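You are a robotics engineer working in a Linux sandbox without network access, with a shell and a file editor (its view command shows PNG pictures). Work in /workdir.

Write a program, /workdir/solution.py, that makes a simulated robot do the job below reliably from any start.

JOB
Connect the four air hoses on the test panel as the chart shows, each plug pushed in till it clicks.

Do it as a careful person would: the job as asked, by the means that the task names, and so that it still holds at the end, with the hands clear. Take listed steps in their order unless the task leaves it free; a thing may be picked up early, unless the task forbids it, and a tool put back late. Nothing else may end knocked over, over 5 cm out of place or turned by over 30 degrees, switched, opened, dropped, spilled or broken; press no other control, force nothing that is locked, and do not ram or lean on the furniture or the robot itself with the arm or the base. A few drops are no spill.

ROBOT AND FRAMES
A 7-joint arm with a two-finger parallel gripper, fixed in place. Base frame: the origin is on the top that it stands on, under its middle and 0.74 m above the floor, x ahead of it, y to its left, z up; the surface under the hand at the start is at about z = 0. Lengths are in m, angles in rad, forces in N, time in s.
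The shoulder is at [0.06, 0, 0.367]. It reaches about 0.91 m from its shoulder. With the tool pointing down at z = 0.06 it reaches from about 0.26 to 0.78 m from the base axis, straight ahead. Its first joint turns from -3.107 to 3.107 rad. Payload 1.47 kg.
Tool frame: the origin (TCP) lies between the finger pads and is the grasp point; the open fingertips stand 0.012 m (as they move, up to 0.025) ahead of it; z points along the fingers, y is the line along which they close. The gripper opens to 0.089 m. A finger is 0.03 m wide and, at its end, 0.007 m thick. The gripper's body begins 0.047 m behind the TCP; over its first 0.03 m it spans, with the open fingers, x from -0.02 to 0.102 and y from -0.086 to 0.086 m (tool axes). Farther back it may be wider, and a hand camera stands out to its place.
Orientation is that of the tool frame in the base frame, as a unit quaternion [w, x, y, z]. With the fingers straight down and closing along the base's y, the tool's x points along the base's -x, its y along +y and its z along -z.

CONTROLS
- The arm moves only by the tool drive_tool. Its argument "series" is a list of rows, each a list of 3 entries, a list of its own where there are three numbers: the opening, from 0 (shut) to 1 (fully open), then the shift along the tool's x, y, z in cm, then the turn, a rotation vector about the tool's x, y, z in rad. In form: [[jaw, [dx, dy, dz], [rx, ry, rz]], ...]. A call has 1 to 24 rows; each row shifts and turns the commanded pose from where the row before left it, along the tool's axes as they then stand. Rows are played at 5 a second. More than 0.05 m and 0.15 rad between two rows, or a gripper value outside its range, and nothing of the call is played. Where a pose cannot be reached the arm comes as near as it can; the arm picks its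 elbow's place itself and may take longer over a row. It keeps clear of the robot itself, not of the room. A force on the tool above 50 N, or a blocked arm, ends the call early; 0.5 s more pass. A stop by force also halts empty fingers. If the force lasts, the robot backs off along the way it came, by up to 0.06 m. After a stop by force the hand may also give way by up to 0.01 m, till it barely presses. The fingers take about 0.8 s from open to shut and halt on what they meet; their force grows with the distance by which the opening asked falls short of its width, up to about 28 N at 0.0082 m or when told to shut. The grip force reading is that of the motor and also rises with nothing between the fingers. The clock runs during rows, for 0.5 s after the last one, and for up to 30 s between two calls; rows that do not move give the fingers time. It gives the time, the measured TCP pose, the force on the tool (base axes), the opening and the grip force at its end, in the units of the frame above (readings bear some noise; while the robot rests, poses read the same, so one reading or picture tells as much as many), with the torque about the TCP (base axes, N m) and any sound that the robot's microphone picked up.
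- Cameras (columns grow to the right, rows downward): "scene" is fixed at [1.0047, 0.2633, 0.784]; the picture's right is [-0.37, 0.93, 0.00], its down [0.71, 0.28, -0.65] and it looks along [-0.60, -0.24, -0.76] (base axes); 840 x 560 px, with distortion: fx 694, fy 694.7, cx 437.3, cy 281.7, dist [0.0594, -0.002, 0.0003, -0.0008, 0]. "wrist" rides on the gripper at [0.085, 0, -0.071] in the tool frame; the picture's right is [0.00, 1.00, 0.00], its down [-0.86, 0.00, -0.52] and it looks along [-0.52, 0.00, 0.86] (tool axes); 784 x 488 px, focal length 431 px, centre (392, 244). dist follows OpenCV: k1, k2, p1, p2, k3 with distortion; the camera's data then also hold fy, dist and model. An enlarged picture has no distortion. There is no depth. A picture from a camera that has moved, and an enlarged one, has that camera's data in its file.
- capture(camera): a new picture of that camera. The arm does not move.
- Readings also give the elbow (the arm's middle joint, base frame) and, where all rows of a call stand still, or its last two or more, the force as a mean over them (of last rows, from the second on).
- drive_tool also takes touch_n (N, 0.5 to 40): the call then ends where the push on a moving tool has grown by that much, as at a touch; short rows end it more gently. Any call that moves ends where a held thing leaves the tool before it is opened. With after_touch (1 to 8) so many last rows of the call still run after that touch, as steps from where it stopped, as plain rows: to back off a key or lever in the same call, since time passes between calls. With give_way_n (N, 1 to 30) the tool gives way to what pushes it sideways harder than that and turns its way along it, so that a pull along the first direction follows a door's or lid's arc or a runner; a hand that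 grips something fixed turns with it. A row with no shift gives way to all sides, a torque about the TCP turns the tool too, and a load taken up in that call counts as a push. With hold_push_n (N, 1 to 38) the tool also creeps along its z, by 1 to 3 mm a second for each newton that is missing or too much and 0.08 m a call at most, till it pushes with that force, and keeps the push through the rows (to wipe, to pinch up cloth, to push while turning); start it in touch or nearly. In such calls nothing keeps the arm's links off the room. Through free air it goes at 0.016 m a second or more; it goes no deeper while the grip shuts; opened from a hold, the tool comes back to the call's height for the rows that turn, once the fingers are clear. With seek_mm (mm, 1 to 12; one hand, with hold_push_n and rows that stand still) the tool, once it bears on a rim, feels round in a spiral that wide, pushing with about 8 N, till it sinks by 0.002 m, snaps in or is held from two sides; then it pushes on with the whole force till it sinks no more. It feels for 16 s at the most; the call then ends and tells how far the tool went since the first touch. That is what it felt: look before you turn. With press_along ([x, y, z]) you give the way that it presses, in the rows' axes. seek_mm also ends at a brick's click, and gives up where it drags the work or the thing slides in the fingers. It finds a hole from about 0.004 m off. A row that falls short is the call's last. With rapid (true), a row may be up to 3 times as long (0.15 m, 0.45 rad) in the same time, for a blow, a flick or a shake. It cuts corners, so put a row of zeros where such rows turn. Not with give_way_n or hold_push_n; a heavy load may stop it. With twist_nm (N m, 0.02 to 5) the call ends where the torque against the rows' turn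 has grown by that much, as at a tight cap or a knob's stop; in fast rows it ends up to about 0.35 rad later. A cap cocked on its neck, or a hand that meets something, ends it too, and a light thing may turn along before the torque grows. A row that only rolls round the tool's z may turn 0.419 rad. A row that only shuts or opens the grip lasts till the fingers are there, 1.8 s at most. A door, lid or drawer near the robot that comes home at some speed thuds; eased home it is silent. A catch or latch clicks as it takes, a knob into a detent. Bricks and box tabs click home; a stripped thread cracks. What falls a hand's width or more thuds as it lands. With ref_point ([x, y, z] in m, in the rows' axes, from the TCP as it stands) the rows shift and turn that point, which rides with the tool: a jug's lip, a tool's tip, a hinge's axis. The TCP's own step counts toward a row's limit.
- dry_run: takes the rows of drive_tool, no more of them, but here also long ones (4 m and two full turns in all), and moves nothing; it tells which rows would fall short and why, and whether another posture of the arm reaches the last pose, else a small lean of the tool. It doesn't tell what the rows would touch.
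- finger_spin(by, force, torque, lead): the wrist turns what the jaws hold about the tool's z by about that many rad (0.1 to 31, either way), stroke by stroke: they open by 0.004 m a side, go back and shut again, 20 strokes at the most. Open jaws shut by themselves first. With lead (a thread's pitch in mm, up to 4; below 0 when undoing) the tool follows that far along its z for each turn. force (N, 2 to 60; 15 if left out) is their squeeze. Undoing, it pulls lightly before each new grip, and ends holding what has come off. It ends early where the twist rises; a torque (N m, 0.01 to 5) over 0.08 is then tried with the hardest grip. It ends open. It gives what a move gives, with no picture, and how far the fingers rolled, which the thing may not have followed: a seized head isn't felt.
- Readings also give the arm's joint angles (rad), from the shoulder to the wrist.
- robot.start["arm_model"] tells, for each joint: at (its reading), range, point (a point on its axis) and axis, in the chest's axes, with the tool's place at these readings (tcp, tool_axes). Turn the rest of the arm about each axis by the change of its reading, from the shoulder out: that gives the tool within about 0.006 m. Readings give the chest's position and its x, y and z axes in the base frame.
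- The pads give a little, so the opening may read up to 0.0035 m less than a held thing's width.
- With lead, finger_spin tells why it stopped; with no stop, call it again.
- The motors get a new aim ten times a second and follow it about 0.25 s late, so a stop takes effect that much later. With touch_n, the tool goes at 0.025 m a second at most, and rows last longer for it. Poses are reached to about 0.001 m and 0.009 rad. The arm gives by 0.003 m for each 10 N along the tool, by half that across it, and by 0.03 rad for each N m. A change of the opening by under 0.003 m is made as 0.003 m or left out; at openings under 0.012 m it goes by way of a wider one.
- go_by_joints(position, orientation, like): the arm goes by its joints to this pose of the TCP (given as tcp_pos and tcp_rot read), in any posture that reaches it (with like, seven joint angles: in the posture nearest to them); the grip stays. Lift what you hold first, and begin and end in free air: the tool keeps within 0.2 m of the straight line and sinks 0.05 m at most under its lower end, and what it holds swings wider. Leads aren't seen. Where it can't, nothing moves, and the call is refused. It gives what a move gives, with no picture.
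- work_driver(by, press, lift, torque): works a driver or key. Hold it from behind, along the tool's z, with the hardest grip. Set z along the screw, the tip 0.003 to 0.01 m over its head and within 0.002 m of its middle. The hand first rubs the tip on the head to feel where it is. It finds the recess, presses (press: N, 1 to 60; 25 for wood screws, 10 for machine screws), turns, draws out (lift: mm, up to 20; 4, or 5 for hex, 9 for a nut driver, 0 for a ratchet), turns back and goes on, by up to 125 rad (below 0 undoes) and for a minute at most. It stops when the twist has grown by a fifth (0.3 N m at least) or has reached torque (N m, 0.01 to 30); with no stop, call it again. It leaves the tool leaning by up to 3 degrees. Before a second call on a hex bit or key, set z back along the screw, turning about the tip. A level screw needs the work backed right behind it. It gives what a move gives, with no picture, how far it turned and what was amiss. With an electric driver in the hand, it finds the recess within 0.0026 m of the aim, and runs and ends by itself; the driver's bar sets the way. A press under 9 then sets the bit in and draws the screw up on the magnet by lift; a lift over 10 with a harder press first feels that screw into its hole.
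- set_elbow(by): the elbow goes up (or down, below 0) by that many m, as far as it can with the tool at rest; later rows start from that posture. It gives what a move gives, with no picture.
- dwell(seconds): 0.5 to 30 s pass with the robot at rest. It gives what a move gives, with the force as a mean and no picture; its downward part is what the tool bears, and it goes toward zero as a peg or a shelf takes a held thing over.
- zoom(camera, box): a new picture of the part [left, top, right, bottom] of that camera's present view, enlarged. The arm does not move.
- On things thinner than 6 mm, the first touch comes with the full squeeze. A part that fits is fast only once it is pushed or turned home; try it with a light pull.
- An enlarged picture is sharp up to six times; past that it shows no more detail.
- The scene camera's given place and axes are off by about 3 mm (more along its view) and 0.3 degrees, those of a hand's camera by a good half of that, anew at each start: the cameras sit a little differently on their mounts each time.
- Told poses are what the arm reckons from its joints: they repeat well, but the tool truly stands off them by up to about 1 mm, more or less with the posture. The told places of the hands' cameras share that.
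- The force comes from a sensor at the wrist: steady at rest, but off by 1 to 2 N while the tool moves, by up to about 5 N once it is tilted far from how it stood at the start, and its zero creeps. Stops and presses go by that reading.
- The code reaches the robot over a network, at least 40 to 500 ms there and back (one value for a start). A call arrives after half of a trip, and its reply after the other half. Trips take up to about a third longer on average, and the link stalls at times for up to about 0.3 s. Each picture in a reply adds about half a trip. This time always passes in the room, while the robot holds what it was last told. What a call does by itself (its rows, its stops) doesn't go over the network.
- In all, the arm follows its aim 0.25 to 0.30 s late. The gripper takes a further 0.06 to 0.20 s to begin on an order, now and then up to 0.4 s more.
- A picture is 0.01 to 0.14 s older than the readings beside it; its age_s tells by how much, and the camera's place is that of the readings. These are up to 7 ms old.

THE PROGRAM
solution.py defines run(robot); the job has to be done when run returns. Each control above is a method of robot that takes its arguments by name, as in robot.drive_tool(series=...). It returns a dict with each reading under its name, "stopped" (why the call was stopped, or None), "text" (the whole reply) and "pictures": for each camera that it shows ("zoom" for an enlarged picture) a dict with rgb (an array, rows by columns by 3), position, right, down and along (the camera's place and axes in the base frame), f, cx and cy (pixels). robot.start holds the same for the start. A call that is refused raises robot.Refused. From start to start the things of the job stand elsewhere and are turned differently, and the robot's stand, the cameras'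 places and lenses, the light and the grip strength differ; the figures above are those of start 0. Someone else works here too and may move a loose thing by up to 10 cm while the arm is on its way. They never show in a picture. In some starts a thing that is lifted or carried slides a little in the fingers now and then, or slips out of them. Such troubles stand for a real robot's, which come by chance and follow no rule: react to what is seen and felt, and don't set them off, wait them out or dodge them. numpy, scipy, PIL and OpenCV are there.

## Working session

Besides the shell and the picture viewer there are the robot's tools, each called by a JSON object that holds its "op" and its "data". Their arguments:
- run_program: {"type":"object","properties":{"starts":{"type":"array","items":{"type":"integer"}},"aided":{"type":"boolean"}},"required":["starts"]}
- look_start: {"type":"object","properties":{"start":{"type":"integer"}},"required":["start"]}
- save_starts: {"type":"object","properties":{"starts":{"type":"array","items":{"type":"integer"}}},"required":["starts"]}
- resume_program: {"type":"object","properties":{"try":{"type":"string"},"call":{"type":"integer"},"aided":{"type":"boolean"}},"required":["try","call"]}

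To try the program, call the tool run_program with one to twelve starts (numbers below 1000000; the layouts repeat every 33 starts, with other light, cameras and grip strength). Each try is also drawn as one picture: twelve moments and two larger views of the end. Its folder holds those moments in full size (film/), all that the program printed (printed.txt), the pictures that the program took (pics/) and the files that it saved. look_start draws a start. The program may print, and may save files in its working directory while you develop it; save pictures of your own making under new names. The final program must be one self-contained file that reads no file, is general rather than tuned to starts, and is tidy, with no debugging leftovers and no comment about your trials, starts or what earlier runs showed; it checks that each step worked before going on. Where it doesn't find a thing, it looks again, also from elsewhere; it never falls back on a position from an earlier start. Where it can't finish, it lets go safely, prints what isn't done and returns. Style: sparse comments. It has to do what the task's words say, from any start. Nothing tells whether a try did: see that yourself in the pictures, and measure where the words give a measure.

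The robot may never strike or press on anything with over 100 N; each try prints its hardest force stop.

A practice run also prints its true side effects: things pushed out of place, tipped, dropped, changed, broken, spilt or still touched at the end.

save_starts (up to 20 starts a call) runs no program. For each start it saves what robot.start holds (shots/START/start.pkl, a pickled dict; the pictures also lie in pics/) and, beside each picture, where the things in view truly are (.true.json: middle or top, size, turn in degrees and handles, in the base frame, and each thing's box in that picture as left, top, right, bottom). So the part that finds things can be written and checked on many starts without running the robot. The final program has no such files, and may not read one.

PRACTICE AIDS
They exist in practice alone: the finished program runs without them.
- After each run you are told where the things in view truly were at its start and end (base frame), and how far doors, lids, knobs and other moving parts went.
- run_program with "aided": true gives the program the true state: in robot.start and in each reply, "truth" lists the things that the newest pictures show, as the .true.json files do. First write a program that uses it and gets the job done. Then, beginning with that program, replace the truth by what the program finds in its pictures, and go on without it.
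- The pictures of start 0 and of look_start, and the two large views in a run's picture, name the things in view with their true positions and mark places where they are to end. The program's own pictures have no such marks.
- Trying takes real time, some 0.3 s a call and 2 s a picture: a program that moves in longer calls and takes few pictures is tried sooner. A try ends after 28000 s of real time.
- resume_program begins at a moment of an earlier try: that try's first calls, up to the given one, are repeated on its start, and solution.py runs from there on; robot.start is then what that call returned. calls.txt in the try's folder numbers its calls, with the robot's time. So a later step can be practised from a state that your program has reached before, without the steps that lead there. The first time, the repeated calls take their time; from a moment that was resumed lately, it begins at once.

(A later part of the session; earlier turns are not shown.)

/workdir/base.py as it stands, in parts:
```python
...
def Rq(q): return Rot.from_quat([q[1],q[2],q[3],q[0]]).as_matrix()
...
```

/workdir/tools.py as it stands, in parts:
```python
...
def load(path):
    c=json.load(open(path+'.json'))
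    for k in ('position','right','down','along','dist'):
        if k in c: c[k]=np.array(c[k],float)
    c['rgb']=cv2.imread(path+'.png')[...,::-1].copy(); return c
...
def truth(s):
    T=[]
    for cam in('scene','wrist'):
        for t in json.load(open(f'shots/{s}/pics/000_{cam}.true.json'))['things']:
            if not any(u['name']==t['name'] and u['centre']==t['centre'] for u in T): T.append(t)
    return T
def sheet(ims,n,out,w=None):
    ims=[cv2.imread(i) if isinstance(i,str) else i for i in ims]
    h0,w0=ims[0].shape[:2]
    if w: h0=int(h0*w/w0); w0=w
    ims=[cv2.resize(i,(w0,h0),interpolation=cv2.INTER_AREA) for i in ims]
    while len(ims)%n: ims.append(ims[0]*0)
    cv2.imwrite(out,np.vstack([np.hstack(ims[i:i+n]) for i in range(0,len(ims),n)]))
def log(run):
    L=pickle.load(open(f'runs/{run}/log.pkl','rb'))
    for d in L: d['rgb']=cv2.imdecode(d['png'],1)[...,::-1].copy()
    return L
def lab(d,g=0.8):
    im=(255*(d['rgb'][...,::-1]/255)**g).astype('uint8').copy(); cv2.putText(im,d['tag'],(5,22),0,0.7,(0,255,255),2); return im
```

```bash
cd /workdir && cat src/aided.py tools.py base.py && cat src/exp_ins.py | head -120
```

```text
import pickle
np.set_printoptions(precision=4, suppress=True, linewidth=200)
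class Spy:
    def __init__(s,r):
        s.r=r; s.start=r.start; s.Refused=r.Refused; s.log=[]; s.tag=''; s.last=r.start; s.truth=r.start.get('truth')
    def __getattr__(s,n):
        f=getattr(s.r,n)
        def g(**k):
            o=f(**k)
            if 'tcp_pos' in o: s.last=o
            if o.get('pictures'):
                s.truth=o.get('truth')
                for c,p in o['pictures'].items():
                    d={a:b for a,b in p.items() if a!='rgb'}; d['png']=cv2.imencode('.png',p['rgb'][...,::-1])[1]
                    d.update(tag=s.tag,cam=c,truth=o.get('truth'),pos=s.last['tcp_pos'],rot=s.last['tcp_rot'],t=s.last['time_s'],gap=s.last['finger_gap']); s.log.append(d)
            if o['stopped'] and 'as was asked' not in o['stopped'] and 'sank' not in o['stopped']: print('   STOP',n,o['stopped'][:110])
            if 'heard' in o and o['heard']!='snap': print('   heard',o['heard'],s.tag)
            return o
        return g
def project(c,P):
    d=np.asarray(P,float)-c['position']; z=d@c['along']
    return np.stack([c['cx']+c['f']*(d@c['right'])/z,c['cy']+c['f']*(d@c['down'])/z],-1)
def run(robot):
    r=Spy(robot)
    try: job(r)
    finally: pickle.dump(r.log,open('log.pkl','wb'))
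def job(r):
    a=Arm(r); k=a.kin
    def goj(p,R,q=None):
        if q is None:
            Q=k.postures(p,R); q=Q[np.argmin(k.strain(Q)+.02*((Q-a.joints)**2).sum(1))]
        ok=a.by_joints(p,R,q)
        if not ok: print('goj failed',p,q)
    def line(p,R=None,**kw):
        ok=a.line(p,R,**kw)
        if not ok and not kw: print('   line short',r.tag,a.pos-p,a.joints)
        return ok
    def zoomat(P,w,h=None):
        c=dict(position=a.pos+a.rot@CAMERA,right=a.rot[:,1],down=a.rot@[-.855,0,-.5187],along=a.rot@[-.5187,0,.855],f=431.3,cx=392,cy=244)
        u,v=project(c,P); h=h or w*488/784
        u=min(max(u,w/2),784-w/2); v=min(max(v,h/2),488-h/2)
        return a.enlarge([u-w/2,v-h/2,u+w/2,v+h/2])
    line(a.pos+(0.42-a.pos[2])*UP)
    OV=frame(-UP,[0,1,0])
    goj(np.array([.53,.28,.43]),OV); r.tag='first'; a.picture()
    pn=[t for t in r.truth+r.start['truth'] if t['name']=='air test panel']
    if not pn:
        goj(np.array([.53,.05,.4]),OV); a.picture(); pn=[t for t in r.truth if t['name']=='air test panel']
    pn=pn[0]; py=np.radians(pn['yaw']); U=heading(py); V=heading(py-np.pi/2)
    pc=np.array(pn['centre'])+.027*V; pc[2]=PORT_Z
    ports={n:pc+s*U for n,s in PORTS.items()}
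    OV=frame(-UP,V)
    goj(pc+.09*V+(0.3-.042)*UP,OV); r.tag='panel'; a.picture()
    zoomat(pc-.1*U,340); zoomat(pc+.1*U,340)
    RC=OV@turn([0,-.25,0]); line(pc+.03*V+(0.33-.042)*UP,RC); r.tag='chart'; a.picture()
    def inhand(col):
        t=[t for t in r.truth if t['name']==col+' hose plug']
        t=[t for t in t if np.linalg.norm(t['centre']-a.pos)<.06]
        return (a.rot.T@(t[0]['centre']-a.pos),t[0]['tilt'],t[0]['yaw']) if t else None
    todo=[('red','2'),('red','A'),('green','4'),('green','C'),('blue','B'),('yellow','3'),('blue','1'),('yellow','D')]
    first=True
    for col,n in todo:
      for attempt in range(3):
        goj(pc+.24*V+(0.43-.042)*UP,OV); a.open_to(1); r.tag='over '+col+n; a.picture()
        T=r.truth
        pn=([t for t in T if t['name']=='air test panel']+[pn])[0]
        if first:
            first=False
            pl=sorted([t for t in T if t['name']=='green hose plug'],key=lambda t:-t['centre'][0])
            if np.linalg.norm(pl[0]['centre']-ports['C'])>np.linalg.norm(pl[-1]['centre']-ports['4']): todo[2],todo[3]=todo[3],todo[2]
        def find(T):
            pl=sorted([t for t in T if t['name']==col+' hose plug' and t['tilt']>30],key=lambda t:-t['centre'][0])
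            if not pl: return None,None,None
            t=pl[0 if n in '1234' else -1]
            nose=heading(np.radians(t['yaw']+90)); nose*=np.sign(nose@(t['centre']-pc))
            return t,nose,np.array(t['centre'])+(HOLD_AT-.02)*nose
        t,nose,c=find(T)
        if t is None: print('not found',col,n); break
        print('====',col,n,t['centre'],t['yaw'],t['tilt'],'uv',np.round([(t['centre']-pc)@U,(t['centre']-pc)@V],3),'panel',pn['centre'],pn['yaw'],'t',r.last['time_s'])
        R=hand_frame(nose,UP); p=c-R@HOLD; port=ports[n]
        best=None
        for az in (0,10,20,30,-10):
            side=turn(np.radians(az)*UP)@V; R2=hand_frame(-UP,side); p2=port+(TIP-HOLD_AT)*UP-R2@HOLD
            Q=k.postures(p2,R2)[:10]
            if not len(Q): continue
            Q1,w=k.follow(Q,(p2+.06*UP,R2),(p+.09*UP,R)); Q0,w0=k.follow(Q1,(p+.09*UP,R),(p,R),2)
            cost=np.maximum(w,w0)+k.strain(Q)+(az/25)**2; i=np.argmin(cost)
            if best is None or cost[i]<best[0]: best=(cost[i],az,side,R2,Q1[i],Q[i])
        cost,az,side,R2,q1,q2=best; print('   plan',round(cost,2),az,q1,q2)
        lat=R[:,1]*np.sign(R[:,1]@V)
        top=p+.2*UP+.06*lat
        goj(top,R,k.follow(q1[None],(p+.09*UP,R),(top,R),3)[0][0])
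        r.tag='look '+col+n
        line(p+.11*UP+.06*lat); a.picture(); zoomat(c+.01*nose,200)
        line(p+.11*UP); zoomat(c+.01*nose,200)
        t2,nose2,c2=find(r.truth)
        if t2 is None or np.linalg.norm(c2-c)>.004: print('   MOVED',t2); a.shift(.1*UP); continue
        a.open_to(.028)
        line(p+.012*UP); line(p-.012*UP,touch_n=3); dz=a.pos[2]-p[2]
        a.shift(.001*UP); a.open_to(0); g=R.T@(c-a.pos); print('   touch',round(dz,4),'g',g,'gap',a.gap,r.last['finger_force'])
        if not .011<a.gap<.017: a.open_to(.03); a.shift(.2*UP); continue
        r.tag='held0 '+col+n; a.enlarge([332,236,452,436]); print('   held0',inhand(col))
        line(a.aim[0]+.09*UP)
        r.tag='carry'
        p2=port+(TIP-HOLD_AT)*UP-R2@g
        line(p2+.06*UP+.06*side,R2); line(p2+.05*UP,R2)
        r.tag='above '+col+n; a.picture(); a.enlarge([332,236,452,436]); h=inhand(col); print('   held1',h,a.gap)
        if a.gap<.008 or h is None: print('   LOST'); a.open_to(.03); a.shift(.1*side+.15*UP); continue
        line(p2+.006*UP); r.tag='low '+col+n; a.enlarge([312,200,472,300]); print('   held2',inhand(col))
        line(p2-.012*UP,touch_n=4); d0=p2[2]-a.pos[2]
        a.heard=''
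        o=a.read(r.drive_tool(series=[[0,[0,0,0],[0,0,0]]]*5,hold_push_n=26,seek_mm=6,press_along=list(R2.T@-UP))); a.aim=(a.pos,a.rot)
        print('   depth',round(d0,4),round(p2[2]-a.pos[2],4),'off',R2[:,1]@(a.pos-p2),side@(a.pos-p2),o.get('the tool went since the first touch'),repr(a.heard),'' if a.heard else 'FAIL '+str(o['stopped']))
        a.open_to(.024); line(a.pos-.12*R2[:,2],R2); r.tag='after '+col+n; a.picture(); line(a.aim[0]+.05*side+.08*UP)
        break
    goj(pc+.24*V+(0.43-.042)*UP,OV); r.tag='end'; a.picture()
    print([(t['name'][0],t['centre'][2],t['tilt']) for t in r.truth if 'plug' in t['name']])
import json,cv2,numpy as np,pickle
np.set_printoptions(precision=4, suppress=True, linewidth=160)
def load(path):
    c=json.load(open(path+'.json'))
    for k in ('position','right','down','along','dist'):
        if k in c: c[k]=np.array(c[k],float)
    c['rgb']=cv2.imread(path+'.png')[...,::-1].copy(); return c
def back(c,uv,z):
    uv=np.asarray(uv,float); d=c['along']+(uv[...,:1]-c['cx'])/c['f']*c['right']+(uv[...,1:]-c['cy'])/c['f']*c['down']
    return c['position']+d*((z-c['position'][2])/d[...,2:])
def truth(s):
    T=[]
    for cam in('scene','wrist'):
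        for t in json.load(open(f'shots/{s}/pics/000_{cam}.true.json'))['things']:
            if not any(u['name']==t['name'] and u['centre']==t['centre'] for u in T): T.append(t)
    return T
def sheet(ims,n,out,w=None):
    ims=[cv2.imread(i) if isinstance(i,str) else i for i in ims]
    h0,w0=ims[0].shape[:2]
    if w: h0=int(h0*w/w0); w0=w
    ims=[cv2.resize(i,(w0,h0),interpolation=cv2.INTER_AREA) for i in ims]
    while len(ims)%n: ims.append(ims[0]*0)
    cv2.imwrite(out,np.vstack([np.hstack(ims[i:i+n]) for i in range(0,len(ims),n)]))
def log(run):
    L=pickle.load(open(f'runs/{run}/log.pkl','rb'))
    for d in L: d['rgb']=cv2.imdecode(d['png'],1)[...,::-1].copy()
    return L
def lab(d,g=0.8):
    im=(255*(d['rgb'][...,::-1]/255)**g).astype('uint8').copy(); cv2.putText(im,d['tag'],(5,22),0,0.7,(0,255,255),2); return im
import numpy as np, cv2, pickle
from scipy.spatial.transform import Rotation as Rot
np.set_printoptions(precision=4, suppress=True, linewidth=160)
def Rq(q): return Rot.from_quat([q[1],q[2],q[3],q[0]]).as_matrix()
def qR(R):
    q=Rot.from_matrix(R).as_quat(); return [float(q[3]),float(q[0]),float(q[1]),float(q[2])]
def rv(v): return Rot.from_rotvec(v).as_matrix()
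def unit(v): v=np.asarray(v,float); return v/np.linalg.norm(v)
def frame(z,x):
    z=unit(z); x=np.asarray(x,float); x=unit(x-z*(x@z)); return np.column_stack([x,np.cross(z,x),z])
class Arm:
    def __init__(s,robot):
        s.r=robot; s.take(robot.start); s.jaw=1.0; s.cp,s.cR=s.p,s.R
    def take(s,o):
        s.o=o
        if 'tcp_pos' in o:
            s.p=np.array(o['tcp_pos']); s.R=Rq(o['tcp_rot']); s.q=np.array(o['joint angles'])
        return o
    def rows(s,p,R,step=0.04,turn=0.13,p0=None,R0=None):
        p0=s.cp if p0 is None else p0; R0=s.cR if R0 is None else R0
        w=Rot.from_matrix(R0.T@R).as_rotvec(); d=np.asarray(p)-p0
        n=int(max(1,np.ceil(np.linalg.norm(d)/step),np.ceil(np.linalg.norm(w)/turn)))
        return [[s.jaw,[float(v) for v in 100*(R0@rv(w*i/n)).T@d/n],[float(v) for v in w/n]] for i in range(n)]
    def move(s,p,R=None,jaw=None,step=0.04,turn=0.13,**k):
        R=s.cR if R is None else R
        if jaw is not None: s.jaw=jaw
        rows=s.rows(p,R,step,turn)
        for i in range(0,len(rows),24):
            o=s.take(s.r.drive_tool(series=rows[i:i+24],**k))
            if o['stopped']: print('STOP',o['stopped'][:60]); break
        s.cp,s.cR=(s.p,s.R) if o['stopped'] else (np.array(p),R)
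        print('move t',o['time_s'],'err',s.p-p,np.round(Rot.from_matrix(s.R@R.T).as_rotvec(),3),'F',o['force'],'gap',o['finger_gap'],'q',s.q)
        return o
    def grip(s,jaw):
        s.jaw=jaw
        o=s.take(s.r.drive_tool(series=[[jaw,[0,0,0],[0,0,0]]]))
        print('grip',o['finger_gap'],o['finger_force'],o['force'],o['time_s']); return o
def proj(c,P):
    d=np.asarray(P,float)-c['position']
    z=d@c['along']; x=d@c['right']/z; y=d@c['down']/z
    if 'dist' in c and c['dist'] is not None:
        k1,k2,p1,p2,k3=c['dist']; r=x*x+y*y; g=1+k1*r+k2*r*r+k3*r**3
        x,y=x*g+2*p1*x*y+p2*(r+2*x*x),y*g+p1*(r+2*y*y)+2*p2*x*y
    return np.stack([c['cx']+c['f']*x,c['cy']+c.get('fy',c['f'])*y],-1)
def zoomat(robot,cam,c,P,w):
    u,v=proj(c,P); H,W=c['rgb'].shape[:2]; h=w*H/W
    u=min(max(u,w/2),W-w/2); v=min(max(v,h/2),H-h/2)
    return robot.zoom(camera=cam,box=[int(u-w/2),int(v-h/2),int(u+w/2),int(v+h/2)])
np.set_printoptions(precision=4, suppress=True, linewidth=200)
def run(robot):
    robot.start.setdefault('arm_model',MODEL0)
    if 'tcp_pos' not in robot.start: robot.start.update(robot.dwell(seconds=.5))
    a=Arm(robot); a.jaw=0.
    R=a.rot; lat=R[:,1]; side=unit(np.cross(UP,lat)); side*=np.sign(side[1])
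    T=robot.capture(camera='wrist')['truth']
    t=[t for t in T if t['name']=='red hose plug' and t['tilt']<30][0]; print(t['centre'],a.pos)
    p0=a.pos+np.array([0.668,0.0353,0.061])-t['centre']-.0012*lat-.0003*side
    def st(tag,o=None):
        d=a.pos-p0; print(tag,'pos %.1f %.1f %.1f'%(1e3*d@lat,1e3*d@side,-1e3*d[2]),'F %.1f %.1f %.1f'%(a.force@lat,a.force@side,a.force[2]),'rot',np.round(np.degrees(rotvec(a.rot@R.T)),1),a.heard,(o['time_s'],(o['stopped'] or '')[:40]) if o else '')
    def step(d,**k):
        return a.read(robot.drive_tool(series=[[0,(100*d@R).tolist(),[0,0,0]]],**k))
    Z=[0,[0,0,0],[0,0,0]]
    def home(p):
        for i in range(2):
            a.aim=(a.pos,a.rot); a.line(p,R)
    for off in [(0,0),(1.5,0),(0,-1.5),(2.5,0)]:
        p=p0+1e-3*(off[0]*lat+off[1]*side)
        home(p+.003*UP); st('--- %s'%(off,))
        o=step(-.012*UP,touch_n=3); st('  touch',o)
        o=a.read(robot.drive_tool(series=[Z]*10,hold_push_n=9,give_way_n=1.5,press_along=list(R.T@-UP))); st('  hold',o)
        o=step(.008*UP);o=step(.008*UP); st('  out')
    home(p0+.003*UP); st('start'); F0=a.force
    o=step(-.012*UP,touch_n=3); st('  touch',o)
    for i in range(16):
        F=a.force-F0; F[2]=0
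        o=step(-.0018*UP+.00025*F); st('  step')
        if a.heard or a.force[2]>32: break
    for i in range(25):
        F=a.force-F0; F[2]=0
        step(.002*UP+.00025*F); st('  pull')
        if a.force[2]<-14: break
```

```bash
cd /workdir && python -c "
from tools import *
L=log('007_start1')
for i,d in enumerate(L): print(i,d['tag'],d['cam'],d['rgb'].shape, round(d['f']), end=' | ')
sheet([lab(L[i]) for i in range(0,12)],3,'tmp/a.png',620)
print(L[0]['truth'])
"
```

```text
0 first wrist (488, 784, 3) 431 | 1 panel wrist (488, 784, 3) 431 | 2 panel zoom (488, 784, 3) 995 | 3 panel zoom (488, 784, 3) 993 | 4 chart wrist (488, 784, 3) 431 | 5 over red2 wrist (488, 784, 3) 431 | 6 look red2 wrist (488, 784, 3) 431 | 7 look red2 zoom (488, 784, 3) 1691 | 8 look red2 zoom (488, 784, 3) 1684 | 9 held0 red2 zoom (488, 784, 3) 1052 | 10 above red2 wrist (488, 784, 3) 431 | 11 above red2 zoom (488, 784, 3) 1052 | 12 low red2 zoom (488, 784, 3) 2105 | 13 after red2 wrist (488, 784, 3) 431 | 14 over redA wrist (488, 784, 3) 431 | 15 look redA wrist (488, 784, 3) 431 | 16 look redA zoom (488, 784, 3) 1691 | 17 look redA zoom (488, 784, 3) 1684 | 18 held0 redA zoom (488, 784, 3) 1052 | 19 above redA wrist (488, 784, 3) 431 | 20 above redA zoom (488, 784, 3) 1052 | 21 low redA zoom (488, 784, 3) 2105 | 22 after redA wrist (488, 784, 3) 431 | 23 over green4 wrist (488, 784, 3) 431 | 24 look green4 wrist (488, 784, 3) 431 | 25 look green4 zoom (488, 784, 3) 1684 | 26 look green4 zoom (488, 784, 3) 1684 | 27 held0 green4 zoom (488, 784, 3) 1052 | 28 above green4 wrist (488, 784, 3) 431 | 29 above green4 zoom (488, 784, 3) 1052 | 30 low green4 zoom (488, 784, 3) 2105 | 31 after green4 wrist (488, 784, 3) 431 | 32 over greenC wrist (488, 784, 3) 431 | 33 look greenC wrist (488,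 784, 3) 431 | 34 look greenC zoom (488, 784, 3) 1684 | 35 look greenC zoom (488, 784, 3) 1684 | 36 held0 greenC zoom (488, 784, 3) 1052 | 37 above greenC wrist (488, 784, 3) 431 | 38 above greenC zoom (488, 784, 3) 1052 | 39 low greenC zoom (488, 784, 3) 2105 | 40 after greenC wrist (488, 784, 3) 431 | 41 over blueB wrist (488, 784, 3) 431 | 42 look blueB wrist (488, 784, 3) 431 | 43 look blueB zoom (488, 784, 3) 1684 | 44 look blueB zoom (488, 784, 3) 1684 | 45 held0 blueB zoom (488, 784, 3) 1052 | 46 above blueB wrist (488, 784, 3) 431 | 47 above blueB zoom (488, 784, 3) 1052 | 48 low blueB zoom (488, 784, 3) 2105 | 49 after blueB wrist (488, 784, 3) 431 | 50 over yellow3 wrist (488, 784, 3) 431 | 51 look yellow3 wrist (488, 784, 3) 431 | 52 look yellow3 zoom (488, 784, 3) 1691 | 53 look yellow3 zoom (488, 784, 3) 1691 | 54 held0 yellow3 zoom (488, 784, 3) 1052 | 55 above yellow3 wrist (488, 784, 3) 431 | 56 above yellow3 zoom (488, 784, 3) 1052 | 57 low yellow3 zoom (488, 784, 3) 2105 | 58 after yellow3 wrist (488, 784, 3) 431 | 59 over blue1 wrist (488, 784, 3) 431 | 60 look blue1 wrist (488, 784, 3) 431 | 61 look blue1 zoom (488, 784, 3) 1684 | 62 look blue1 zoom (488, 784, 3) 1684 | 63 held0 blue1 zoom (488, 784, 3) 1052 | 64 above blue1 wrist (488, 784, 3) 431 | 65 above blue1 zoom (488, 784, 3) 1052 | 66 low blue1 zoom (488, 784, 3) 2105 | 67 after blue1 wrist (488, 784, 3) 431 | 68 over yellowD wrist (488, 784, 3) 431 | 69 look yellowD wrist (488, 784, 3) 431 | 70 look yellowD zoom (488, 784, 3) 1684 | 71 look yellowD zoom (488, 784, 3) 1691 | 72 held0 yellowD zoom (488, 784, 3) 1052 | 73 above yellowD wrist (488, 784, 3) 431 | 74 above yellowD zoom (488, 784, 3) 1052 | 75 low yellowD zoom (488, 784, 3) 2105 | 76 after yellowD wrist (488, 784, 3) 431 | 77 end wrist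 (488, 784, 3) 431 | [{'name': 'blue air hose', 'centre': [0.409, 0.227, 0.012], 'corners': [[0.611, 0.225, 0.016], [0.207, 0.229, 0.016], [0.207, 0.229, 0.016], [0.611, 0.225, 0.016]], 'top_z': 0.016}, {'name': 'blue hose plug', 'centre': [0.636, 0.225, 0.016], 'size': [0.015, 0.015, 0.04], 'yaw': -90.0, 'tilt': 90, 'foot_top_z': [0.006, 0.025]}, {'name': 'blue hose plug', 'centre': [0.181, 0.229, 0.016], 'size': [0.015, 0.015, 0.04], 'yaw': -90.0, 'tilt': 90, 'foot_top_z': [0.006, 0.025]}, {'name': 'red air hose', 'centre': [0.408, 0.145, 0.012], 'corners': [[0.61, 0.143, 0.016], [0.206, 0.147, 0.016], [0.206, 0.147, 0.016], [0.61, 0.143, 0.016]], 'top_z': 0.016}, {'name': 'red hose plug', 'centre': [0.636, 0.143, 0.016], 'size': [0.015, 0.015, 0.04], 'yaw': -90.0, 'tilt': 90, 'foot_top_z': [0.006, 0.025]}, {'name': 'red hose plug', 'centre': [0.18, 0.147, 0.016], 'size': [0.015, 0.015, 0.04], 'yaw': -90.0, 'tilt': 90, 'foot_top_z': [0.006, 0.025]}, {'name': 'yellow air hose', 'centre': [0.409, 0.268, 0.012], 'corners': [[0.611, 0.266, 0.016], [0.207, 0.27, 0.016], [0.207, 0.27, 0.016], [0.611, 0.266, 0.016]], 'top_z': 0.016}, {'name': 'yellow hose plug', 'centre': [0.637, 0.266, 0.016], 'size': [0.015, 0.015, 0.04], 'yaw': -90.0, 'tilt': 90, 'foot_top_z': [0.006, 0.025]}, {'name': 'yellow hose plug', 'centre': [0.181, 0.27, 0.016], 'size': [0.015, 0.015, 0.04], 'yaw': -90.0, 'tilt': 90, 'foot_top_z': [0.006, 0.025]}, {'name': 'green air hose', 'centre': [0.408, 0.186, 0.012], 'corners': [[0.61, 0.184, 0.016], [0.206, 0.188, 0.016], [0.206, 0.188, 0.016], [0.61, 0.184, 0.016]], 'top_z': 0.016}, {'name': 'green hose plug', 'centre': [0.636, 0.184, 0.016], 'size': [0.015, 0.015, 0.04], 'yaw': -90.0, 'tilt': 90, 'foot_top_z': [0.006, 0.025]}, {'name': 'green hose plug', 'centre':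 [0.18, 0.188, 0.016], 'size': [0.015, 0.015, 0.04], 'yaw': -90.0, 'tilt': 90, 'foot_top_z': [0.006, 0.025]}, {'name': 'hose board', 'centre': [0.408, 0.212, 0.005], 'size': [0.56, 0.18, 0.009], 'yaw': 180.0, 'tilt': 0, 'foot_top_z': [0.0, 0.009]}]
```

View /workdir/tmp/a.png

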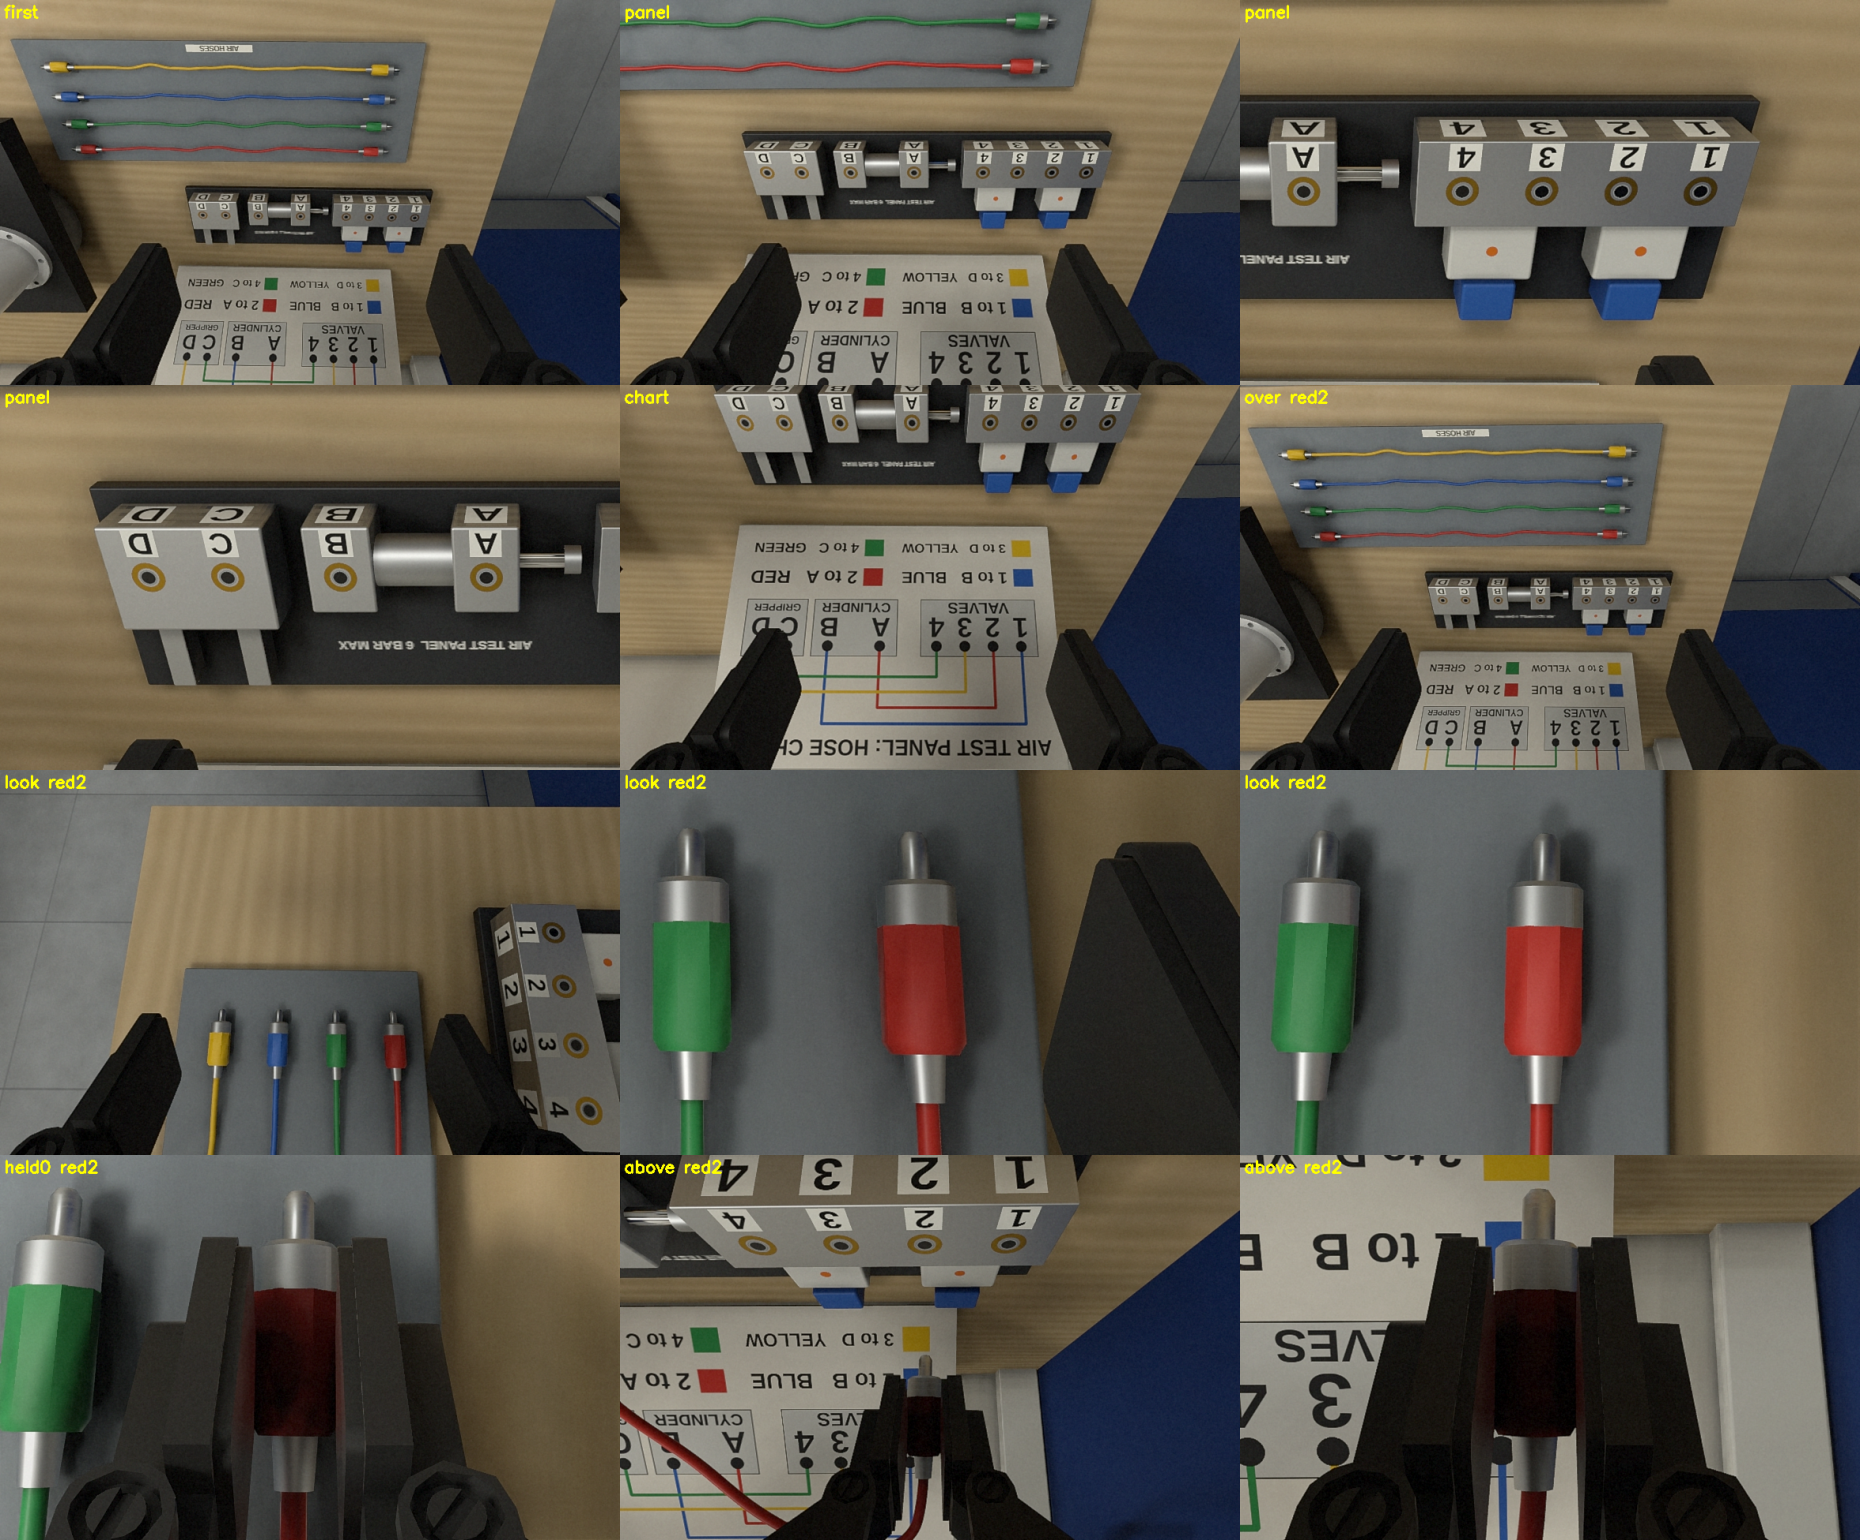

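```bash
cd /workdir && python -c "
from tools import *
from base import Rq
for s in range(0,33,2):
    d=pickle.load(open(f'shots/{s}/start.pkl','rb'))
    w=d['pictures']['wrist']; R=Rq(d['tcp_rot'])
    print(s,[k for k in w if k not in ('rgb','position','right','down','along','f','cx','cy')],w['f'],w['cx'],w['cy'],R.T@(np.array(w['position'])-d['tcp_pos']),R.T@w['along'],d['chest position'],d['tcp_pos'])
print(d.keys())
for r in ('007_start1','007_start4','007_start6'):
    L=log(r)
    for n in ('air test panel','hose board','chart'):
        T=[t for d in L for t in (d['truth'] or []) if n in t['name']]
        if T: print(r,T[0],T[-1]['centre'],T[-1]['yaw'])
print(truth(0))
"; cat runs/007_start6/printed.txt | tail -40; ls runs/007_start6
```

```text
0 ['age_s'] 431.3 392.0 244.0 [ 0.0851 -0.0003 -0.0713] [-0.517   0.0002  0.856 ] [-0.0002, 0.0, 0.3671] [0.3726, 0.1214, 0.2986]
2 ['age_s'] 431.3 392.0 244.0 [ 0.0854  0.0001 -0.0714] [-0.5176  0.0016  0.8557] [-0.0001, 0.0001, 0.367] [0.5316, 0.0503, 0.2546]
4 ['age_s'] 431.3 392.0 244.0 [ 0.0848  0.0005 -0.0713] [-0.5162 -0.0017  0.8565] [-0.0003, -0.0001, 0.3669] [0.4538, -0.0926, 0.357]
6 ['age_s'] 431.3 392.0 244.0 [ 0.0862  0.0003 -0.071 ] [-0.5168  0.0001  0.856 ] [0.0001, 0.0001, 0.3671] [0.452, 0.2737, 0.2911]
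8 ['age_s'] 431.3 392.0 244.0 [ 0.0847 -0.     -0.0711] [-0.5163  0.0005  0.8564] [0.0001, 0.0, 0.3671] [0.4584, -0.0642, 0.3422]
10 ['age_s'] 431.3 392.0 244.0 [ 0.0854  0.     -0.0716] [-0.5163 -0.0003  0.8564] [0.0001, -0.0001, 0.3669] [0.4828, 0.228, 0.297]
12 ['age_s'] 431.3 392.0 244.0 [ 0.0848  0.0006 -0.0715] [-0.5172  0.0007  0.8558] [-0.0001, -0.0001, 0.3671] [0.4527, -0.0968, 0.3526]
14 ['age_s'] 431.3 392.0 244.0 [ 0.0849 -0.0003 -0.0713] [-0.5168  0.0012  0.8561] [-0.0001, -0.0001, 0.3671] [0.4098, -0.105, 0.3434]
16 ['age_s'] 431.3 392.0 244.0 [ 0.0854 -0.0004 -0.0715] [-0.5173  0.0007  0.8558] [0.0001, -0.0, 0.3669] [0.2763, 0.2561, 0.2693]
18 ['age_s'] 431.3 392.0 244.0 [ 0.0846 -0.0001 -0.0714] [-0.5169  0.0023  0.856 ] [0.0, 0.0001, 0.367] [0.4003, 0.3531, 0.3538]
20 ['age_s'] 431.3 392.0 244.0 [ 0.0845 -0.0001 -0.0713] [-0.5164 -0.0005  0.8563] [-0.0, 0.0001, 0.3671] [0.4063, 0.3208, 0.3423]
22 ['age_s'] 431.3 392.0 244.0 [ 0.0853 -0.0001 -0.0714] [-0.5168  0.0008  0.8561] [-0.0, 0.0001, 0.3671] [0.3692, -0.2697, 0.2956]
24 ['age_s'] 431.3 392.0 244.0 [ 0.0853 -0.0001 -0.0714] [-0.5181 -0.0021  0.8553] [-0.0001, -0.0, 0.3671] [0.4392, -0.2146, 0.3011]
26 ['age_s'] 431.3 392.0 244.0 [ 0.0854 -0.0004 -0.0715] [-0.5165  0.0018  0.8563] [0.0001, -0.0001, 0.367] [0.4331, -0.1639, 0.3191]
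28 ['age_s'] 431.3 392.0 244.0 [ 0.0851 -0.0005 -0.0715] [-0.5185 -0.0007  0.8551] [0.0, -0.0001, 0.367] [0.5297, 0.0691, 0.255]
30 ['age_s'] 431.3 392.0 244.0 [ 0.0851 -0.0002 -0.0711] [-0.5176  0.0004  0.8556] [-0.0, 0.0001, 0.367] [0.2601, 0.3259, 0.2824]
32 ['age_s'] 431.3 392.0 244.0 [ 0.0848 -0.0001 -0.0714] [-0.5153  0.0011  0.8569] [-0.0001, 0.0001, 0.367] [0.4712, 0.2508, 0.2664]
dict_keys(['stopped', 'text', 'time_s', 'tcp_pos', 'tcp_rot', 'force', 'moment', 'finger_gap', 'finger_force', 'joint angles', 'elbow', 'chest position', 'chest axes', 'pictures', 'arm_model'])
007_start1 {'name': 'air test panel', 'centre': [0.53, 0.011, 0.021], 'size': [0.42, 0.12, 0.042], 'yaw': 179.0, 'tilt': 0, 'foot_top_z': [0.0, 0.042]} [0.53, 0.011, 0.021] 179.0
007_start1 {'name': 'hose board', 'centre': [0.408, 0.212, 0.005], 'size': [0.56, 0.18, 0.009], 'yaw': 180.0, 'tilt': 0, 'foot_top_z': [0.0, 0.009]} [0.408, 0.212, 0.005] 180.0
007_start1 {'name': 'hose chart', 'centre': [0.48, -0.211, 0.133], 'size': [0.42, 0.193, 0.265], 'yaw': 179.0, 'tilt': 0, 'foot_top_z': [0.0, 0.265]} [0.48, -0.211, 0.133] 179.0
007_start4 {'name': 'air test panel', 'centre': [0.641, -0.114, 0.021], 'size': [0.42, 0.12, 0.042], 'yaw': 177.0, 'tilt': 0, 'foot_top_z': [0.0, 0.042]} [0.641, -0.114, 0.021] 177.0
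007_start4 {'name': 'hose board', 'centre': [0.541, 0.068, 0.005], 'size': [0.56, 0.18, 0.009], 'yaw': 179.0, 'tilt': 0, 'foot_top_z': [0.0, 0.009]} [0.541, 0.068, 0.005] 179.0
007_start4 {'name': 'hose chart', 'centre': [0.621, -0.359, 0.133], 'size': [0.42, 0.193, 0.265], 'yaw': 167.0, 'tilt': 0, 'foot_top_z': [0.0, 0.265]} [0.621, -0.359, 0.133] 167.0
007_start6 {'name': 'air test panel', 'centre': [0.587, -0.025, 0.021], 'size': [0.42, 0.12, 0.042], 'yaw': 177.0, 'tilt': 0, 'foot_top_z': [0.0, 0.042]} [0.587, -0.025, 0.021] 177.0
007_start6 {'name': 'hose board', 'centre': [0.64, 0.172, 0.005], 'size': [0.56, 0.18, 0.009], 'yaw': 180.0, 'tilt': 0, 'foot_top_z': [0.0, 0.009]} [0.64, 0.172, 0.005] 180.0
007_start6 {'name': 'hose chart', 'centre': [0.582, -0.261, 0.133], 'size': [0.42, 0.193, 0.265], 'yaw': 178.0, 'tilt': 0, 'foot_top_z': [0.0, 0.265]} [0.582, -0.261, 0.133] 178.0
[{'name': 'blue air hose', 'centre': [0.469, 0.085, 0.012], 'corners': [[0.671, 0.087, 0.016], [0.267, 0.083, 0.016], [0.267, 0.083, 0.016], [0.671, 0.087, 0.016]], 'top_z': 0.016, 'box': [401, 231, 505, 456]}, {'name': 'blue hose plug', 'centre': [0.697, 0.087, 0.016], 'size': [0.015, 0.015, 0.04], 'yaw': -89.0, 'tilt': 90, 'foot_top_z': [0.006, 0.025], 'box': [385, 455, 404, 493]}, {'name': 'blue hose plug', 'centre': [0.242, 0.082, 0.016], 'size': [0.015, 0.015, 0.04], 'yaw': -89.0, 'tilt': 90, 'foot_top_z': [0.006, 0.025], 'box': [501, 211, 514, 233]}, {'name': 'red air hose', 'centre': [0.47, 0.003, 0.012], 'corners': [[0.672, 0.005, 0.016], [0.268, 0.001, 0.016], [0.268, 0.001, 0.016], [0.672, 0.005, 0.016]], 'top_z': 0.016, 'box': [339, 218, 455, 434]}, {'name': 'red hose plug', 'centre': [0.698, 0.005, 0.016], 'size': [0.015, 0.015, 0.04], 'yaw': -89.0, 'tilt': 90, 'foot_top_z': [0.006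, 0.025], 'box': [321, 433, 343, 470]}, {'name': 'red hose plug', 'centre': [0.242, 0.0, 0.016], 'size': [0.015, 0.015, 0.04], 'yaw': -89.0, 'tilt': 90, 'foot_top_z': [0.006, 0.025], 'box': [451, 199, 465, 220]}, {'name': 'yellow air hose', 'centre': [0.469, 0.126, 0.012], 'corners': [[0.671, 0.128, 0.016], [0.267, 0.124, 0.016], [0.267, 0.124, 0.016], [0.671, 0.128, 0.016]], 'top_z': 0.016, 'box': [433, 238, 530, 468]}, {'name': 'yellow hose plug', 'centre': [0.697, 0.128, 0.016], 'size': [0.015, 0.015, 0.04], 'yaw': -89.0, 'tilt': 90, 'foot_top_z': [0.006, 0.025], 'box': [417, 467, 437, 506]}, {'name': 'yellow hose plug', 'centre': [0.241, 0.123, 0.016], 'size': [0.015, 0.015, 0.04], 'yaw': -89.0, 'tilt': 90, 'foot_top_z': [0.006, 0.025], 'box': [526, 218, 540, 240]}, {'name': 'green air hose', 'centre': [0.47, 0.044, 0.012], 'corners': [[0.672, 0.046, 0.016], [0.268, 0.042, 0.016], [0.268, 0.042, 0.016], [0.672, 0.046, 0.016]], 'top_z': 0.016, 'box': [370, 224, 479, 446]}, {'name': 'green hose plug', 'centre': [0.698, 0.046, 0.016], 'size': [0.015, 0.015, 0.04], 'yaw': -89.0, 'tilt': 90, 'foot_top_z': [0.006, 0.025], 'box': [352, 444, 373, 481]}, {'name': 'green hose plug', 'centre': [0.242, 0.041, 0.016], 'size': [0.015, 0.015, 0.04], 'yaw': -89.0, 'tilt': 90, 'foot_top_z': [0.006, 0.025], 'box': [476, 205, 490, 226]}, {'name': 'hose board', 'centre': [0.469, 0.07, 0.005], 'size': [0.56, 0.18, 0.009], 'yaw': -179.0, 'tilt': 0, 'foot_top_z': [0.0, 0.009], 'box': [292, 186, 564, 548]}, {'name': 'air test panel', 'centre': [0.431, -0.127, 0.021], 'size': [0.42, 0.12, 0.042], 'yaw': -175.0, 'tilt': 0, 'foot_top_z': [0.0, 0.042], 'box': [230, 169, 416, 402]}]
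   touch -0.0006 g [-0.0114 -0.0001  0.0204] gap 0.0135 27.8
   held0 (array([-0.002 , -0.    ,  0.0308]), 90, -85.0)
   held1 (array([-0.0015, -0.0003,  0.0299]), 0, 18.0) 0.0135
   held2 (array([-0.0014, -0.0002,  0.0307]), 0, 18.0)
   depth -0.0004 0.0114 off 0.0018736390281225376 0.0014633191743287023 [0.0012, 0.0014, -0.01] 'snap' 
==== blue B [0.407, 0.201, 0.016] 39.0 90 uv [0.192 0.189] panel [0.587, -0.025, 0.021] 177.0 t 187.1
   plan 0.26 0 [-0.2068  0.517   0.3556  2.144   0.6024  1.0779 -2.5519] [ 0.3534  0.6098 -0.0141  2.0512 -0.8172  0.995  -0.5378]
   touch -0.0009 g [-0.0117 -0.0004  0.0196] gap 0.0135 28.3
   held0 (array([-0.0033,  0.0003,  0.0288]), 90, 39.0)
   held1 (array([-0.0032, -0.0001,  0.0304]), 1, 66.0) 0.0135
   held2 (array([-0.003 , -0.0007,  0.0291]), 1, 66.0)
   depth 0.001 0.0108 off -1.582575465706998e-06 0.003598782951778775 [0.0002, 0.004, -0.009] '' FAIL stopped in row 5: it sank and bears again, or is held from two sides; the commanded pose is now the measured one
==== yellow 3 [0.867, 0.228, 0.016] -90.0 90 uv [-0.266  0.24 ] panel [0.587, -0.025, 0.021] 177.0 t 222.9
   plan 0.26 0 [ 0.5072  1.2152 -0.3865  1.1454 -0.3086  0.0419  0.8171] [ 0.2526  1.0819  0.0043  1.1855 -0.7425  1.245  -0.8804]
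   touch -0.0005 g [-0.0115 -0.0001  0.0195] gap 0.0135 28.2
   held0 (array([-0.0028, -0.0001,  0.0292]), 90, -90.0)
   held1 (array([-0.003 , -0.0004,  0.0302]), 1, -72.0) 0.0135
   held2 (array([-0.002 , -0.0002,  0.0302]), 1, -72.0)
   depth -0.0011 0.0102 off 0.0012986274996888956 0.0018235619148301992 [0.001, 0.0021, -0.0088] 'snap' 
==== blue 1 [0.706, 0.043, 0.014] -80.0 48 uv [-0.115  0.047] panel [0.587, -0.025, 0.021] 177.0 t 261.9
   plan 0.26 10 [-0.1131  0.7453  0.1262  2.157  -0.1568 -0.5834 -0.063 ] [ 0.2558  1.3104 -0.0574  0.788  -0.7173  1.2417 -1.144 ]
   line short look blue1 [ 0.0058 -0.0046  0.0205] [-0.061  0.942  0.07   2.046 -0.14  -0.698 -0.073]
   touch 0.0336 g [-0.0407 -0.0072  0.0382] gap 0.0 20.1
==== blue 1 [0.708, 0.042, 0.014] -69.0 47 uv [-0.117  0.046] panel [0.587, -0.025, 0.021] 177.0 t 282.4
   plan 0.52 10 [-0.552   0.84    0.5391  2.1292 -0.2203 -0.4566 -0.4501] [ 0.2223  1.3119  0.0265  0.7815 -0.7997  1.2657 -1.1242]
   STOP drive_tool stopped in row 3: the force on the tool passed its limit at 50 N (the readings are from after the stop); the c
   line short look blue1 [ 0.0027 -0.0011  0.0229] [-0.459  0.99   0.421  2.033 -0.307 -0.546 -0.393]
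   touch 0.0347 g [-0.0387 -0.0018  0.0425] gap 0.0 22.6
==== blue 1 [0.709, 0.046, 0.015] -64.0 46 uv [-0.118  0.05 ] panel [0.587, -0.025, 0.021] 177.0 t 303.1
   plan 0.71 10 [-0.6944  0.9037  0.6965  2.1136 -0.1703 -0.372  -0.6669] [ 0.2223  1.3119  0.0265  0.7815 -0.7997  1.2657 -1.1242]
   line short look blue1 [0.0052 0.0016 0.0162] [-0.585  1.07   0.571  2.005 -0.26  -0.483 -0.648]
   touch 0.0289 g [-0.0363 -0.0016  0.0354] gap 0.0 22.3
==== yellow D [0.404, 0.245, 0.016] -144.0 90 uv [0.197 0.233] panel [0.587, -0.025, 0.021] 177.0 t 323.5
   plan 0.27 0 [-0.0276  0.4946  0.2666  2.162   0.7564  1.0334 -2.5452] [ 0.4112  0.4465  0.0052  2.3489 -0.8406  0.9332 -0.3852]
   touch -0.0011 g [-0.0113  0.0002  0.0201] gap 0.0135 27.9
   held0 (array([-0.0025,  0.0003,  0.0297]), 90, -144.0)
   held1 (array([-0.0026, -0.0005,  0.0304]), 0, 154.0) 0.0135
   held2 (array([-0.0025,  0.0002,  0.0298]), 0, 154.0)
   depth 0.0015 0.0121 off -0.00030848120565827187 0.0023841748981687024 [0.0007, 0.0027, -0.0099] 'snap' 
[('b', 0.015, 46), ('b', 0.055, 4), ('r', 0.053, 1), ('r', 0.053, 0), ('y', 0.053, 3), ('y', 0.053, 4), ('g', 0.052, 1), ('g', 0.053, 2)]
calls.txt
film
film.png
log.pkl
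pics
printed.txt
solution.py
```

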